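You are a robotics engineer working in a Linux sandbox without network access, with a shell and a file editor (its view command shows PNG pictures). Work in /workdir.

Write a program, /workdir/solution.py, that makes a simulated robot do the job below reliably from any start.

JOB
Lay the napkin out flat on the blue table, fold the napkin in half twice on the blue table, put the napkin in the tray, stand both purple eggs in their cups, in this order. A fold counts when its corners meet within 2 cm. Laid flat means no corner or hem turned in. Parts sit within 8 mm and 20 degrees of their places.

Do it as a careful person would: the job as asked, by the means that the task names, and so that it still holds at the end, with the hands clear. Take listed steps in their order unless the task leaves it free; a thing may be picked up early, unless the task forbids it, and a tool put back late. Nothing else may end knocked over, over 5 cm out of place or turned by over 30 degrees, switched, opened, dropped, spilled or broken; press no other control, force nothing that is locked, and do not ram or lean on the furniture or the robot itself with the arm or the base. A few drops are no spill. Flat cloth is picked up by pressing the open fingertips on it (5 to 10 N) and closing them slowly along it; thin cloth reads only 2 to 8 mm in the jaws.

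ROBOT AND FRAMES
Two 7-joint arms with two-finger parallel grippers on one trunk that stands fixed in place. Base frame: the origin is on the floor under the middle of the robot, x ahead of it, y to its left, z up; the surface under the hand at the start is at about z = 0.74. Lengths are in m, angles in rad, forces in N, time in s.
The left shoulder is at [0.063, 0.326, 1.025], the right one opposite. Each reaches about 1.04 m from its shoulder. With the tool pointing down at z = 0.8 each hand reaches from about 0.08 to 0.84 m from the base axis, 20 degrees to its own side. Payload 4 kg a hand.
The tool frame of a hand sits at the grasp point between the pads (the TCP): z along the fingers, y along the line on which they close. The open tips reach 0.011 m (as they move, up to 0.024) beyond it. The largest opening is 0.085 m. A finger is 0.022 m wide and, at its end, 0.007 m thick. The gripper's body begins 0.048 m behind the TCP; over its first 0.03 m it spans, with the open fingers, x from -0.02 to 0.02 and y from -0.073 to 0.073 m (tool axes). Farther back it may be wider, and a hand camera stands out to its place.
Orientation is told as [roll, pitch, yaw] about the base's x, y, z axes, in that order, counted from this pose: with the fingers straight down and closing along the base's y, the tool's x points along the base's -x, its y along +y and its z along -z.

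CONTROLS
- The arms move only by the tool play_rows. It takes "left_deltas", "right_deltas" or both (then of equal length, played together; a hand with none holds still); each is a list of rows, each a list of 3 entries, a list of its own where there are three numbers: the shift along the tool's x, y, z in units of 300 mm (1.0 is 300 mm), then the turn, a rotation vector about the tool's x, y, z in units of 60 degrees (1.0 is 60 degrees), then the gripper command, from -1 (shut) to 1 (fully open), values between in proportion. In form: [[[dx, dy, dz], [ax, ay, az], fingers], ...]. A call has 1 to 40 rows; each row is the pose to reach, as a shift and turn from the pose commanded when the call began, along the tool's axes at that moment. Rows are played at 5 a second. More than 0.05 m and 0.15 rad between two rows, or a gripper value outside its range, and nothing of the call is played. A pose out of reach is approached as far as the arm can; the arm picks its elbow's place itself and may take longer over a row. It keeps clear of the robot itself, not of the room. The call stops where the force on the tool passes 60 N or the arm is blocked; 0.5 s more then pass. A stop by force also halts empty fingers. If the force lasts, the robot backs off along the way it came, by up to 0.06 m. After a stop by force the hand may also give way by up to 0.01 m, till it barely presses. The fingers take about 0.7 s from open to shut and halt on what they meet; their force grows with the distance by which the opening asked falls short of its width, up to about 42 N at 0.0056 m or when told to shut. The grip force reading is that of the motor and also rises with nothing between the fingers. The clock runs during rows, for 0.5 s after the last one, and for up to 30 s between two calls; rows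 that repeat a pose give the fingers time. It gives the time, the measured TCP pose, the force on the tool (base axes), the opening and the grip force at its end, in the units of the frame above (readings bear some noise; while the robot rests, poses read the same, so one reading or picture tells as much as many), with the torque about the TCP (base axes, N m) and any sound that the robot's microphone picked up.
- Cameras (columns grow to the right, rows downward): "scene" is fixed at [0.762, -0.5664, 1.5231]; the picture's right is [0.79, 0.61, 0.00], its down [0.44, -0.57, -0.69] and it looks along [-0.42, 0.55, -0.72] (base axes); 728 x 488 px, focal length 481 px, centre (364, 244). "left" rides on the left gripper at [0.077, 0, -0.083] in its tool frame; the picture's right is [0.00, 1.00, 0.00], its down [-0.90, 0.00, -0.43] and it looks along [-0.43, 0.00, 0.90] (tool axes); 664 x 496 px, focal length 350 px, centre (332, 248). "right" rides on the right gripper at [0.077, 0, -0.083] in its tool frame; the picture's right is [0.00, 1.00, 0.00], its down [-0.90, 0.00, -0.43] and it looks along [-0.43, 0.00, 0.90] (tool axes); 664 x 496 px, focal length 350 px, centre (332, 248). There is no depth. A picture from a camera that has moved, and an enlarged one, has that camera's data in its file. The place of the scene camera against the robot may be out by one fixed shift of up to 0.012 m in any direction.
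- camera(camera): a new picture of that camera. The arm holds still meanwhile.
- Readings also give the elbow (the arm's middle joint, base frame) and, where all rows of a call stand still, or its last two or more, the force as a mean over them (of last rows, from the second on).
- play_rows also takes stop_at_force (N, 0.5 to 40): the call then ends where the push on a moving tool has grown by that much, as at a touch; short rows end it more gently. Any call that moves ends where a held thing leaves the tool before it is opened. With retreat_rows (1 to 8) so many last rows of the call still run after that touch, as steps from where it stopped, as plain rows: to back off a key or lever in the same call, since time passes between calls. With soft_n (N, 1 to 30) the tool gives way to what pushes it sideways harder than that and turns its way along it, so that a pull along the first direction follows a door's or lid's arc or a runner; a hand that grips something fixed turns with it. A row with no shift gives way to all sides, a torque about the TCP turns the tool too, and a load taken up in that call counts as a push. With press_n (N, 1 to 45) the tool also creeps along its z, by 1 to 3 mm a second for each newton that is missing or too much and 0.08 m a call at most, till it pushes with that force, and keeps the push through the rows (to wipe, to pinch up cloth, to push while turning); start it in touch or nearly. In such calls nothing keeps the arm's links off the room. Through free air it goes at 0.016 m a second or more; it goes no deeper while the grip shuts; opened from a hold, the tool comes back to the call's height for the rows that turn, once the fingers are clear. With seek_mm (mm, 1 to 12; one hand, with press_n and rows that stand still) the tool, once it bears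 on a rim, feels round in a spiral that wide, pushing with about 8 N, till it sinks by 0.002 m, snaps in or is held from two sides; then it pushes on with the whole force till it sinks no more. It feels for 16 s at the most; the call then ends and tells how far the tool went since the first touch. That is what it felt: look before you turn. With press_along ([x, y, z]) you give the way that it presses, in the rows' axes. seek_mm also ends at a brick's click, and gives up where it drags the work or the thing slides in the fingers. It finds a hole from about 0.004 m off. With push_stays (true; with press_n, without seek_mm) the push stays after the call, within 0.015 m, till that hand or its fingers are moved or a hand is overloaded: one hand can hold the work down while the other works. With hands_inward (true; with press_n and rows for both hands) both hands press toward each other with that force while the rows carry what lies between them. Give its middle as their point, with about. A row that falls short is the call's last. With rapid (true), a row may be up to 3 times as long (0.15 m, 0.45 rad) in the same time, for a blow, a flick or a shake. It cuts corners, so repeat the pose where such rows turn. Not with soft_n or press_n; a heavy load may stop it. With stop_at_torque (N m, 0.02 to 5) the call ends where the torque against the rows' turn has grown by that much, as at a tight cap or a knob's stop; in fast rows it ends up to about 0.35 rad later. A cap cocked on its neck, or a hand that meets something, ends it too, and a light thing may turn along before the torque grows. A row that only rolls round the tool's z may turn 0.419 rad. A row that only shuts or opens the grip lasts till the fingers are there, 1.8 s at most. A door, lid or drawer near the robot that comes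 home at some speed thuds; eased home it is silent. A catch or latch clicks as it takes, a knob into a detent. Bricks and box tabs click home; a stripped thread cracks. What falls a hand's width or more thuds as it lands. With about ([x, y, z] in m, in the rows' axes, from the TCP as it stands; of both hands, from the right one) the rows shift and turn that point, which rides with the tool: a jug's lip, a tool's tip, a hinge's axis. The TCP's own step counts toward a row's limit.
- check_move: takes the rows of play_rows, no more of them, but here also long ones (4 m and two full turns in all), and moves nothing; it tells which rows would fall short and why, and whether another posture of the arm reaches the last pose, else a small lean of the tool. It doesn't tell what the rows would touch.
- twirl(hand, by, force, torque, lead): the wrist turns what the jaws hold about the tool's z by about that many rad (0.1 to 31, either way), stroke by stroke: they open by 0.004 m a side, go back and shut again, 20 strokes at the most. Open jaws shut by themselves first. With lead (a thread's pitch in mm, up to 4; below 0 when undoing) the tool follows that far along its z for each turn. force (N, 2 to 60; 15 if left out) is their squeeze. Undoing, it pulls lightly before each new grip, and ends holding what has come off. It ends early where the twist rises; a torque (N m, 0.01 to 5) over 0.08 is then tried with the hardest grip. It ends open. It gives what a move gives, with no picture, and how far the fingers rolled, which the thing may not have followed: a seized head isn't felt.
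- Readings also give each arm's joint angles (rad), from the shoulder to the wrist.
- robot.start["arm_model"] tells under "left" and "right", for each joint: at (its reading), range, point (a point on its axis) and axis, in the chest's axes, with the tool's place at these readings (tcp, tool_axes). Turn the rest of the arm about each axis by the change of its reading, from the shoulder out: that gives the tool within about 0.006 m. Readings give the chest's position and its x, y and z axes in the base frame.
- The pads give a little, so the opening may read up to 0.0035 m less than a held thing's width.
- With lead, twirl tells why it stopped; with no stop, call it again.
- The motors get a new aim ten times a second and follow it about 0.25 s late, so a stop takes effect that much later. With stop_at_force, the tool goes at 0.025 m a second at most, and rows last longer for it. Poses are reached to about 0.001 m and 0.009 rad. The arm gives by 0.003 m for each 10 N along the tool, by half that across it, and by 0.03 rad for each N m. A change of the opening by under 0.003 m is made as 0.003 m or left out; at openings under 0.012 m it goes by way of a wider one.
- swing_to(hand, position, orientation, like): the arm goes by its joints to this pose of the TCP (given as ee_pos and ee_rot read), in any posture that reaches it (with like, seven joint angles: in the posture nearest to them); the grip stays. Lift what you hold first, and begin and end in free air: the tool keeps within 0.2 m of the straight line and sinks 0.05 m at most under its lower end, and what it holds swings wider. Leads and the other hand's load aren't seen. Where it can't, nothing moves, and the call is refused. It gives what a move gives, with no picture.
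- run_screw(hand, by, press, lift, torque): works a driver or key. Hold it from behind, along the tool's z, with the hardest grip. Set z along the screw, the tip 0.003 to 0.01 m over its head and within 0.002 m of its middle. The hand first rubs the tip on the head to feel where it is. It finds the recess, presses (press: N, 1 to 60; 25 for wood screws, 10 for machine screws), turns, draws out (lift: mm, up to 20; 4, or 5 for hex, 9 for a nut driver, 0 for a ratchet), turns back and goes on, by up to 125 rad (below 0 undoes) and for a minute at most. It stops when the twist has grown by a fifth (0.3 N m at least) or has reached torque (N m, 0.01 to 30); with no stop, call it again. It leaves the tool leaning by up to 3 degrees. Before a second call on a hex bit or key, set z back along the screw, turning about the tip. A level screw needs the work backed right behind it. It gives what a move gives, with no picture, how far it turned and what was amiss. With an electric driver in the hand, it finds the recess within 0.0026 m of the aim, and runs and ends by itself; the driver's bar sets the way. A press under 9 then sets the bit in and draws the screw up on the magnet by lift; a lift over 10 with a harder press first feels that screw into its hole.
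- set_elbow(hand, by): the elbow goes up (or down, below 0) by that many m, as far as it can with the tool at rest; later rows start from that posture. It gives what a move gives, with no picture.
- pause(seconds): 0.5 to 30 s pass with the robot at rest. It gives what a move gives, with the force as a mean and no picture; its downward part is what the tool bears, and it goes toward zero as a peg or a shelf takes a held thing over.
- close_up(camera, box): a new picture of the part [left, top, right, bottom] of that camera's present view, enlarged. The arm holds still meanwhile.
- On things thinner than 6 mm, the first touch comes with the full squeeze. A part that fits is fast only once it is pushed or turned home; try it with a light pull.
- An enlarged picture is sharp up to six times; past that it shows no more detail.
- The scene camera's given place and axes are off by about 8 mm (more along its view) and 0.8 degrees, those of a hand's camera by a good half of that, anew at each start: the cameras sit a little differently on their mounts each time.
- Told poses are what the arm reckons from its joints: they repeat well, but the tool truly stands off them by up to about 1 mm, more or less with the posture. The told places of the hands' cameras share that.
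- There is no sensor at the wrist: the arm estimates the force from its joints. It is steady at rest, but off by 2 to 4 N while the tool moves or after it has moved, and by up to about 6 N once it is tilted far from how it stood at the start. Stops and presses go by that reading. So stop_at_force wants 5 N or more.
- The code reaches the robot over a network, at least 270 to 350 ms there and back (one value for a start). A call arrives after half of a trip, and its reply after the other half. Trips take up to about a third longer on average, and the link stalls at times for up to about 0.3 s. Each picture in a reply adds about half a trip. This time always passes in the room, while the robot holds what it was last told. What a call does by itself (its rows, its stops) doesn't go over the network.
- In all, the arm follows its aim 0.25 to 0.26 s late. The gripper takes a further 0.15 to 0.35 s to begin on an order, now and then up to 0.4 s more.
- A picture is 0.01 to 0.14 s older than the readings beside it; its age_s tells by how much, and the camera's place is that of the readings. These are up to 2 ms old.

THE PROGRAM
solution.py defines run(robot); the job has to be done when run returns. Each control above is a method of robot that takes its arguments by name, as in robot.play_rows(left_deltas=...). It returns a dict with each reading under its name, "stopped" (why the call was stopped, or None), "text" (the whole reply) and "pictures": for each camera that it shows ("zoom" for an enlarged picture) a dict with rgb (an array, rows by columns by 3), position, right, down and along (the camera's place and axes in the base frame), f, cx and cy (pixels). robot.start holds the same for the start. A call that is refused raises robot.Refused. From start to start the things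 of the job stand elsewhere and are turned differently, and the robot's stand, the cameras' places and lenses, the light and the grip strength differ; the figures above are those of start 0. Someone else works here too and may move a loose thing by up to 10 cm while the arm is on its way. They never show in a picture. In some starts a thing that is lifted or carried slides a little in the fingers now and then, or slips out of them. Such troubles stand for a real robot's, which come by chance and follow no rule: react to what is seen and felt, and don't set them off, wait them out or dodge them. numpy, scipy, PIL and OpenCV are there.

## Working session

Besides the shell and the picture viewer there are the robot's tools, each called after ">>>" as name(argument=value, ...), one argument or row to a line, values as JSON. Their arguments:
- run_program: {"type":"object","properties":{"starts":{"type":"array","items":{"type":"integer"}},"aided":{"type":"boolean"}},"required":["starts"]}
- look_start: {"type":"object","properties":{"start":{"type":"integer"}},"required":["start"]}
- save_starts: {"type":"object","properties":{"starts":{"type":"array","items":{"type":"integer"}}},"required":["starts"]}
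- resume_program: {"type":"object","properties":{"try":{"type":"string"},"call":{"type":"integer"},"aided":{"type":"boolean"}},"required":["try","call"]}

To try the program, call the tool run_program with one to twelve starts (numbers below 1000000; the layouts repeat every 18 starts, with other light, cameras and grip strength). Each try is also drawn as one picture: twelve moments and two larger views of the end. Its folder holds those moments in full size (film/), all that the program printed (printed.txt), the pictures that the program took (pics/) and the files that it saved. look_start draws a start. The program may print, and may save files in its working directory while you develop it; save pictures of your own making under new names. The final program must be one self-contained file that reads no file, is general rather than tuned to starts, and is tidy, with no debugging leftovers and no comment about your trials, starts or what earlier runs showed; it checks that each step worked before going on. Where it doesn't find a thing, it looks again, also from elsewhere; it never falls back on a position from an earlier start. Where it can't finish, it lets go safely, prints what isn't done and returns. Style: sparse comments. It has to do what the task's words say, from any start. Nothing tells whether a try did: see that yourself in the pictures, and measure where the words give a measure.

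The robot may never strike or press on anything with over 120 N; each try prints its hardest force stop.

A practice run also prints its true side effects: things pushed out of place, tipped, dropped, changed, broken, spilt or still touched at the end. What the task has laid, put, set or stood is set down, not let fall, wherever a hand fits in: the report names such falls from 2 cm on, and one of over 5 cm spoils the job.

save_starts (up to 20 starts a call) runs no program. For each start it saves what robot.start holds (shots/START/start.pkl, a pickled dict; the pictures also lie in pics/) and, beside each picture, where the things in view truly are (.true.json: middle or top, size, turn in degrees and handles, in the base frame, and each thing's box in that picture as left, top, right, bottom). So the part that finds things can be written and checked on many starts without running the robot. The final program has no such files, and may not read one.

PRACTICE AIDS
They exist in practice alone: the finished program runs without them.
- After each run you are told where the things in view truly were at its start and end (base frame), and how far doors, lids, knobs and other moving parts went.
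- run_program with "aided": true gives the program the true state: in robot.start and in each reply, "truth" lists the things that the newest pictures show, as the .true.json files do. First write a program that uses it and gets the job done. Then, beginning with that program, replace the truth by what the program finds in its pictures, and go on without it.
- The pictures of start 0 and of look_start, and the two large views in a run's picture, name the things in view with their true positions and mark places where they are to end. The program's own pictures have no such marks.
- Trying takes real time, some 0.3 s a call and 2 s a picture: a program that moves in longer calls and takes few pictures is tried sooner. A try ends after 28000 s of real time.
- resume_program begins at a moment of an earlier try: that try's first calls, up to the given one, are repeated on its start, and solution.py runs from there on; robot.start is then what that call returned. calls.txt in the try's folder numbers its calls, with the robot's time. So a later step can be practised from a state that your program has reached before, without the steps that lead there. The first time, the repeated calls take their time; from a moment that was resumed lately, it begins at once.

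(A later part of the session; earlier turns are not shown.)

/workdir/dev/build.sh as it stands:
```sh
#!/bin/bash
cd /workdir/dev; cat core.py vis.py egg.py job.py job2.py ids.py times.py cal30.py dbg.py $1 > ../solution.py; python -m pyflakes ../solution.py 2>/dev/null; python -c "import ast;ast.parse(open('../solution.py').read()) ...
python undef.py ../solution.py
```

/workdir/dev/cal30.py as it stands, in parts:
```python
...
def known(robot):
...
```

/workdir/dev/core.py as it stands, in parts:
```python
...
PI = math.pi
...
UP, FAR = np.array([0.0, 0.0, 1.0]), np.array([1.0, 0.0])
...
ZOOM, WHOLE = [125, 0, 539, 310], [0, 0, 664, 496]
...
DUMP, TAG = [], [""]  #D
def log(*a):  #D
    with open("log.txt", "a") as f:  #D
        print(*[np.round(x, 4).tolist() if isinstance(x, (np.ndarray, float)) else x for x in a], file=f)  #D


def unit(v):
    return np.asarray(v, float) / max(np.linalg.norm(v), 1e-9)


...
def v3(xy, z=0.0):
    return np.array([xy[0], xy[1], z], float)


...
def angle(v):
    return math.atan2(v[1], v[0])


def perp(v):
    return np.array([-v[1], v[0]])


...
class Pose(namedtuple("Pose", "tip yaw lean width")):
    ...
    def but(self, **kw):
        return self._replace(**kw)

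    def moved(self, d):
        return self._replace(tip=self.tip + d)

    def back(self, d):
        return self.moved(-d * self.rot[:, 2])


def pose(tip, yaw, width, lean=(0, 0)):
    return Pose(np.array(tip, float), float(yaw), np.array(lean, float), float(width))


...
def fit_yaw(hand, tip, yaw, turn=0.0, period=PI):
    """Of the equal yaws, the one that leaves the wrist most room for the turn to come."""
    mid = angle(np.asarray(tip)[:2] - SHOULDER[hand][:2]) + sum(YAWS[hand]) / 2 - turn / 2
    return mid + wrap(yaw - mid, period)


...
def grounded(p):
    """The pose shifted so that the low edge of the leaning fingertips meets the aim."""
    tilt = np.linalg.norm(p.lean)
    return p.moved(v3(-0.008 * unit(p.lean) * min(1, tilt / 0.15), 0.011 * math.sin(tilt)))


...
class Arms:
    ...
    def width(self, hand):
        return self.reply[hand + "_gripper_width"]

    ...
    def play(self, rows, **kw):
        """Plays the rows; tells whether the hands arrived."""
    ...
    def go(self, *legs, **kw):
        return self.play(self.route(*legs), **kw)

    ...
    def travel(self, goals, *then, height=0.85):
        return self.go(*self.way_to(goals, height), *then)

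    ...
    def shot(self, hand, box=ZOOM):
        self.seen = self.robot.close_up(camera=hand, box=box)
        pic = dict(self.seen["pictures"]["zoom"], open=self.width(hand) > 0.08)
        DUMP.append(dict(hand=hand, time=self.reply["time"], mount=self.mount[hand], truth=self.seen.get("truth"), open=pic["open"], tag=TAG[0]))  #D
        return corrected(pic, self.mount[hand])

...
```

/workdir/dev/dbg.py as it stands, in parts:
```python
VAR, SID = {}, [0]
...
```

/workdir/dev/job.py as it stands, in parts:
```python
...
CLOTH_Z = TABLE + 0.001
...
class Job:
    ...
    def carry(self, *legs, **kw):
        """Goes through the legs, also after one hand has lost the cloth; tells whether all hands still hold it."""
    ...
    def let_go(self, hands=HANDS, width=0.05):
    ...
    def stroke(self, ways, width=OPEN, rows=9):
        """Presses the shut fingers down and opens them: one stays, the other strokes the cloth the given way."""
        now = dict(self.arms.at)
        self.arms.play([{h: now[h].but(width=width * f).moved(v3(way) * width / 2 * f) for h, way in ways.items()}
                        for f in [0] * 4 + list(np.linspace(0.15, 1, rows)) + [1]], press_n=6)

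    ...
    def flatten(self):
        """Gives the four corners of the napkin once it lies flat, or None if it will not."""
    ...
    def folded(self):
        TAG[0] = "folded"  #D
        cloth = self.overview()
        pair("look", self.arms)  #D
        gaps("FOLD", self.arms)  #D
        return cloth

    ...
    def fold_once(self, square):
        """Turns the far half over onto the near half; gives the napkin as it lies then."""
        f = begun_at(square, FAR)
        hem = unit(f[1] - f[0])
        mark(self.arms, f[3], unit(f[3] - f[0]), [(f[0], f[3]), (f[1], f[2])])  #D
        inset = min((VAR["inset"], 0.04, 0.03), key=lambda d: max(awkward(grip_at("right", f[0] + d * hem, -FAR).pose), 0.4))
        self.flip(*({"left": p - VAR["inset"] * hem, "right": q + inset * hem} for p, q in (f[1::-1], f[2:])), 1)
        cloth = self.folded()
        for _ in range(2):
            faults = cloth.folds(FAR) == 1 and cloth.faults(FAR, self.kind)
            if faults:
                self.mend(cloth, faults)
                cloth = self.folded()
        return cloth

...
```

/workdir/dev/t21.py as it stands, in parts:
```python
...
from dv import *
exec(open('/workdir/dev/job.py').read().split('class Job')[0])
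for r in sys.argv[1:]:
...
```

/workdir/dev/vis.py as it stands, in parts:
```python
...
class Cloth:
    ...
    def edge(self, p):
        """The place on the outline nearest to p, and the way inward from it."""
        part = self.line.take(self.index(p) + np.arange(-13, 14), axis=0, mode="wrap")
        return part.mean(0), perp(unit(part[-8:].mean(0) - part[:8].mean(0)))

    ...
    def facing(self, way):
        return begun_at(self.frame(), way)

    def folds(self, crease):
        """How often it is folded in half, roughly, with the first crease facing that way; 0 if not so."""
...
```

```bash
cd /workdir/dev; grep -n "edge" e*.py m*.py job_0*.py job_old.py | grep -v "\.edge(" | grep -v "egg" | cut -c1-190 | head -30; ls ../shots | head -40; ls ../shots/2/pics; cat ../start0/pics/000_scene.json | head -c 600
```

```text
e11.py:7:    J.tray, J.tray_way, J.edge = np.array(tray[:2]), np.array([1.0, 0]), tray[0] - 0.195
e11.py:8:    J.site = np.array([max(J.edge + 0.04, 0.31) + SIDE / 2, tray[1] + 0.37])
e16.py:7:    J.tray, J.tray_way, J.edge = np.array(tray[:2]), np.array([1.0, 0]), tray[0] - 0.195
e16.py:8:    J.site = np.array([max(J.edge + 0.04, 0.31) + SIDE / 2, tray[1] + 0.37])
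mkcal.py:13:    A.mount, J.edge = {"left": l, "right": r}, J.tray[0] - 0.195
mkcal.py:15:    J.site = np.array([max(J.edge + 0.04, 0.31) + SIDE / 2, J.tray[1] + 0.38])
job_021.py:119:        self.edge = self.tray[0] - 0.195
job_021.py:120:        self.site = np.array([max(self.edge + 0.04, 0.31) + SIDE / 2, self.tray[1] + 0.37])
job_021.py:126:        return find_cloth(plan, ~in_tray & (plan.grid[..., 0] > self.edge + 0.005) & (off[..., 1] < 0.735), near)
job_045.py:46:    """Which way the held edge faces once the napkin is laid."""
job_045.py:152:        self.edge = self.tray[0] - 0.195
job_045.py:153:        self.site = np.array([max(self.edge + 0.04, 0.31) + SIDE / 2, self.tray[1] + 0.37])
job_045.py:162:        return find_cloth(plan, ~self.over_tray(plan.grid, 0.02) & (x > self.edge + 0.005) & (y < self.tray[1] + 0.735), near)
job_047.py:46:    """Which way the held edge faces once the napkin is laid."""
job_047.py:152:        self.edge = self.tray[0] - 0.195
job_047.py:153:        self.site = np.array([max(self.edge + 0.04, 0.31) + SIDE / 2, self.tray[1] + 0.38])
job_047.py:162:        return find_cloth(plan, ~self.over_tray(plan.grid, 0.016) & (x > self.edge + 0.005) & (y < self.tray[1] + 0.735), near)
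job_052.py:46:    """Which way the held edge faces once the napkin is laid."""
job_052.py:152:        self.edge = self.tray[0] - 0.195
job_052.py:153:        self.site = np.array([max(self.edge + 0.04, 0.31) + SIDE / 2, self.tray[1] + 0.38])
job_052.py:162:        return find_cloth(plan, ~self.over_tray(plan.grid, 0.016) & (x > self.edge + 0.005) & (y < self.tray[1] + 0.735), near)
job_old.py:15:def edge_grip(hand, hem, inward):
job_old.py:26:    options = [(edge_grip(hand, corner.p + VAR["inset"] * side, inward), inward @ along)
job_old.py:84:        self.edge = self.tray[0] - 0.195
job_old.py:85:        self.site = np.array([self.edge + 0.235, self.tray[1] + 0.37])
job_old.py:91:        return find_cloth(plan, ~in_tray & (plan.grid[..., 0] > self.edge + 0.005) & (off[..., 1] < 0.735), near)
job_old.py:212:            grip = edge_grip("right", cloth.line[i], inward)
0
1
10
11
12
13
14
15
16
17
2
3
4
5
6
7
8
9
000_left.json
000_left.png
000_left.true.json
000_right.json
000_right.png
000_right.true.json
000_scene.json
000_scene.png
000_scene.true.json
{"position": [0.762, -0.5664, 1.5231], "right": [0.7926, 0.6097, 0.0], "down": [0.4386, -0.5701, -0.6947], "along": [-0.4236, 0.5506, -0.7193], "f": 481.3, "cx": 364.0, "cy": 244.0, "age_s": 0.065}
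```

```bash
cd /workdir; python - <<'EOF'
from PIL import Image
ims=[Image.open(f'shots/{n}/pics/000_scene.png').convert('RGB') for n in (2,10,3,16)]
W,H=ims[0].size
m=Image.new('RGB',(2*W,2*H))
for i,im in enumerate(ims): m.paste(im,((i%2)*W,(i//2)*H))
m.save('w/m.png')
EOF
```

```text
(no output)
```

View /workdir/w/m.png

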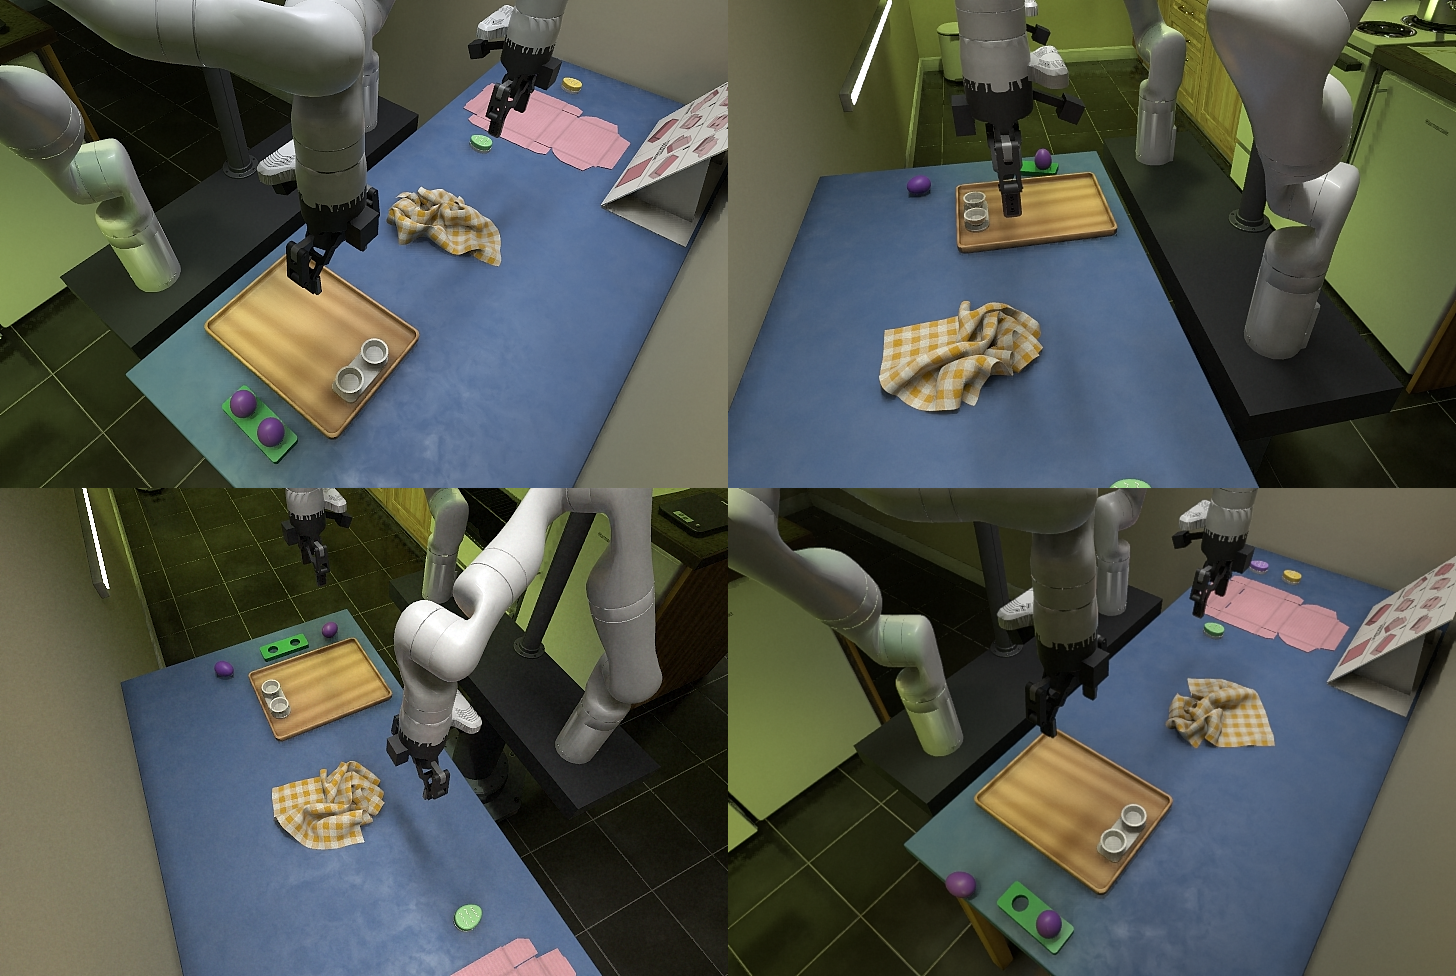

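```bash
cd /workdir/dev; cat > e31.py <<'EOF'


PV = [dict(bite=0.038, tilt=0.05), dict(bite=0.038, tilt=0.10), dict(bite=0.053, tilt=0.05), dict(bite=0.053, tilt=0.08),
      dict(bite=0.046, rise=0.0034), dict(bite=0.046, tilt=0.07, press=14), dict(bite=0.038, tilt=0.05, lean=0.2), dict(bite=0.046, rise=0.0046)]


def trial(J, h, point, inward, v):
    A = J.arms
    w0, inner = v["bite"] + 0.005, point + inward * v["bite"]
    yaw = fit_yaw(h, point, angle(inward) - PI / 2)
    side = perp(inward) * np.sign(perp(inward) @ (1, 0.1))

    def at(w, z=CLOTH_Z):
        tilt = min(v["rise"] / (w + 0.007), 0.2) if "rise" in v else v["tilt"]
        p = grounded(pose(v3(inner - inward * w / 2, z), yaw, w, side * v.get("lean", 0)))
        return p.but(lean=p.lean - tilt * inward)

    A.travel({h: at(w0).back(0.04)}, ({h: at(w0).back(0.005)}, 0.03), height=0.78)
    ws = [w0] * 4 + list(np.linspace(w0, 0.015, round(w0 / 0.006) - 1)) + [0] * 3
    rows = [{h: at(w).moved(0.005 * UP)} for w in ws]
    A.play(rows, press_n=v.get("press", 7))
    w1 = A.width(h)
    up = at(0)
    J.carry(({h: up.moved(v3(inward * 0.03, 0.05))}, 0.025), ({h: up.moved(v3(inward * 0.03, 0.05))}, 1, 2))
    w2 = A.width(h)
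    if VAR.get("pic"):
        TAG[0] = "up"
        A.shot(h, WHOLE)
    A.go(({h: up.moved(0.004 * UP).but(lean=np.zeros(2))}, 0.015))
    J.stroke({h: -inward}, 0.06)
    J.let_go([h])
    return w1, w2


def main(robot):
    J, A, sid = known(robot)
    VAR.update(limit=330, accept=1, inset=0.045, tilt=(0.045, 0.05), within=(0.055, 0.07, 0.045))
    for _ in range(2):
        square = J.flatten()
        cloth = J.fold_once(square)
        if cloth.folds(FAR) == 1:
            break
    k = sid * 3
    for rnd in range(2):
        for group in ("ends", "near"):
            cloth = J.folded()
            if cloth.folds(FAR) != 1:
                return
            f = cloth.facing(FAR)
            across, hem = unit(f[0] + f[1] - f[2] - f[3]), unit(f[2] - f[3])
            if group == "ends":
                spots = [(c + d * across, s * hem, f"{n}{d}") for c, s, n in ((f[3], 1, "R"), (f[2], -1, "L")) for d in (0.055, 0.12)]
            else:
                spots = [((f[2] + f[3]) / 2 + d * hem, across, f"N{d}") for d in (-0.1, -0.035, 0.035, 0.1)]
            for p, inward, name in spots:
                k += 1
                i = (k + 3 * rnd) % len(PV)
                w = trial(J, "left", cloth.edge(p)[0], inward, PV[i])
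                log("TRIAL", rnd, name, i, *w)
EOF
sed -i 's/        for _ in range(2):\n            faults/XX/' job.py
python - <<'EOF'
s=open('/workdir/dev/job.py').read()
s=s.replace("        for _ in range(2):\n            faults = cloth.folds","        for _ in range(VAR.get(\"mends\", 1)):\n            faults = cloth.folds")
open('/workdir/dev/job.py','w').write(s)
EOF
./build.sh e31.py; python mk.py 3 "
for i in (4,6): print(trial(J,'left',np.array([0.45,0.1]),np.array([0,1.]),PV[i]))" | cut -c1-150
```

```text
undefined: {}
2.7 9 [0.45, 0.119, 0.77, -0.059, 0.0, 3.142, 0.051]
6.4 14 [0.45, 0.141, 0.77, -0.2, 0.0, 3.142, 0.003] press_n
8.3 5 [0.45, 0.171, 0.815, -0.2, 0.0, 3.142, 0.003]
10.0 4 [0.45, 0.146, 0.769, 0.0, 0.0, 3.142, 0.003]
13.7 14 [0.45, 0.116, 0.769, 0.0, 0.0, 3.142, 0.06] press_n
15.8 6 [0.45, 0.116, 0.829, 0.0, 0.0, 3.142, 0.06]
(0.003, 0.003)
17.5 4 [0.448, 0.115, 0.772, -0.051, -0.2, -3.137, 0.043]
21.0 13 [0.447, 0.137, 0.772, -0.051, -0.2, -3.137, 0.003] press_n
22.9 5 [0.447, 0.167, 0.817, -0.051, -0.2, -3.137, 0.003]
24.6 4 [0.442, 0.138, 0.771, -0.0, -0.0, 3.142, 0.003]
28.3 14 [0.442, 0.108, 0.771, -0.0, -0.0, 3.142, 0.06] press_n
30.4 6 [0.442, 0.108, 0.831, -0.0, -0.0, 3.142, 0.06]
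(0.003, 0.003)
```

```bash
cd /workdir/dev; wc -l core.py vis.py egg.py job.py job2.py ids.py times.py cal30.py dbg.py e31.py; cat e31.py
```

```text
   266 core.py
   318 vis.py
    64 egg.py
   546 job.py
   186 job2.py
    16 ids.py
     1 times.py
    14 cal30.py
   141 dbg.py
    59 e31.py
  1611 total


PV = [dict(bite=0.038, tilt=0.05), dict(bite=0.038, tilt=0.10), dict(bite=0.053, tilt=0.05), dict(bite=0.053, tilt=0.08),
      dict(bite=0.046, rise=0.0034), dict(bite=0.046, tilt=0.07, press=14), dict(bite=0.038, tilt=0.05, lean=0.2), dict(bite=0.046, rise=0.0046)]


def trial(J, h, point, inward, v):
    A = J.arms
    w0, inner = v["bite"] + 0.005, point + inward * v["bite"]
    yaw = fit_yaw(h, point, angle(inward) - PI / 2)
    side = perp(inward) * np.sign(perp(inward) @ (1, 0.1))

    def at(w, z=CLOTH_Z):
        tilt = min(v["rise"] / (w + 0.007), 0.2) if "rise" in v else v["tilt"]
        p = grounded(pose(v3(inner - inward * w / 2, z), yaw, w, side * v.get("lean", 0)))
        return p.but(lean=p.lean - tilt * inward)

    A.travel({h: at(w0).back(0.04)}, ({h: at(w0).back(0.005)}, 0.03), height=0.78)
    ws = [w0] * 4 + list(np.linspace(w0, 0.015, round(w0 / 0.006) - 1)) + [0] * 3
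    rows = [{h: at(w).moved(0.005 * UP)} for w in ws]
    A.play(rows, press_n=v.get("press", 7))
    w1 = A.width(h)
    up = at(0)
    J.carry(({h: up.moved(v3(inward * 0.03, 0.05))}, 0.025), ({h: up.moved(v3(inward * 0.03, 0.05))}, 1, 2))
    w2 = A.width(h)
    if VAR.get("pic"):
        TAG[0] = "up"
        A.shot(h, WHOLE)
    A.go(({h: up.moved(0.004 * UP).but(lean=np.zeros(2))}, 0.015))
    J.stroke({h: -inward}, 0.06)
    J.let_go([h])
    return w1, w2


def main(robot):
    J, A, sid = known(robot)
    VAR.update(limit=330, accept=1, inset=0.045, tilt=(0.045, 0.05), within=(0.055, 0.07, 0.045))
    for _ in range(2):
        square = J.flatten()
        cloth = J.fold_once(square)
        if cloth.folds(FAR) == 1:
            break
    k = sid * 3
    for rnd in range(2):
        for group in ("ends", "near"):
            cloth = J.folded()
            if cloth.folds(FAR) != 1:
                return
            f = cloth.facing(FAR)
            across, hem = unit(f[0] + f[1] - f[2] - f[3]), unit(f[2] - f[3])
            if group == "ends":
                spots = [(c + d * across, s * hem, f"{n}{d}") for c, s, n in ((f[3], 1, "R"), (f[2], -1, "L")) for d in (0.055, 0.12)]
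            else:
                spots = [((f[2] + f[3]) / 2 + d * hem, across, f"N{d}") for d in (-0.1, -0.035, 0.035, 0.1)]
            for p, inward, name in spots:
                k += 1
                i = (k + 3 * rnd) % len(PV)
                w = trial(J, "left", cloth.edge(p)[0], inward, PV[i])
                log("TRIAL", rnd, name, i, *w)
```

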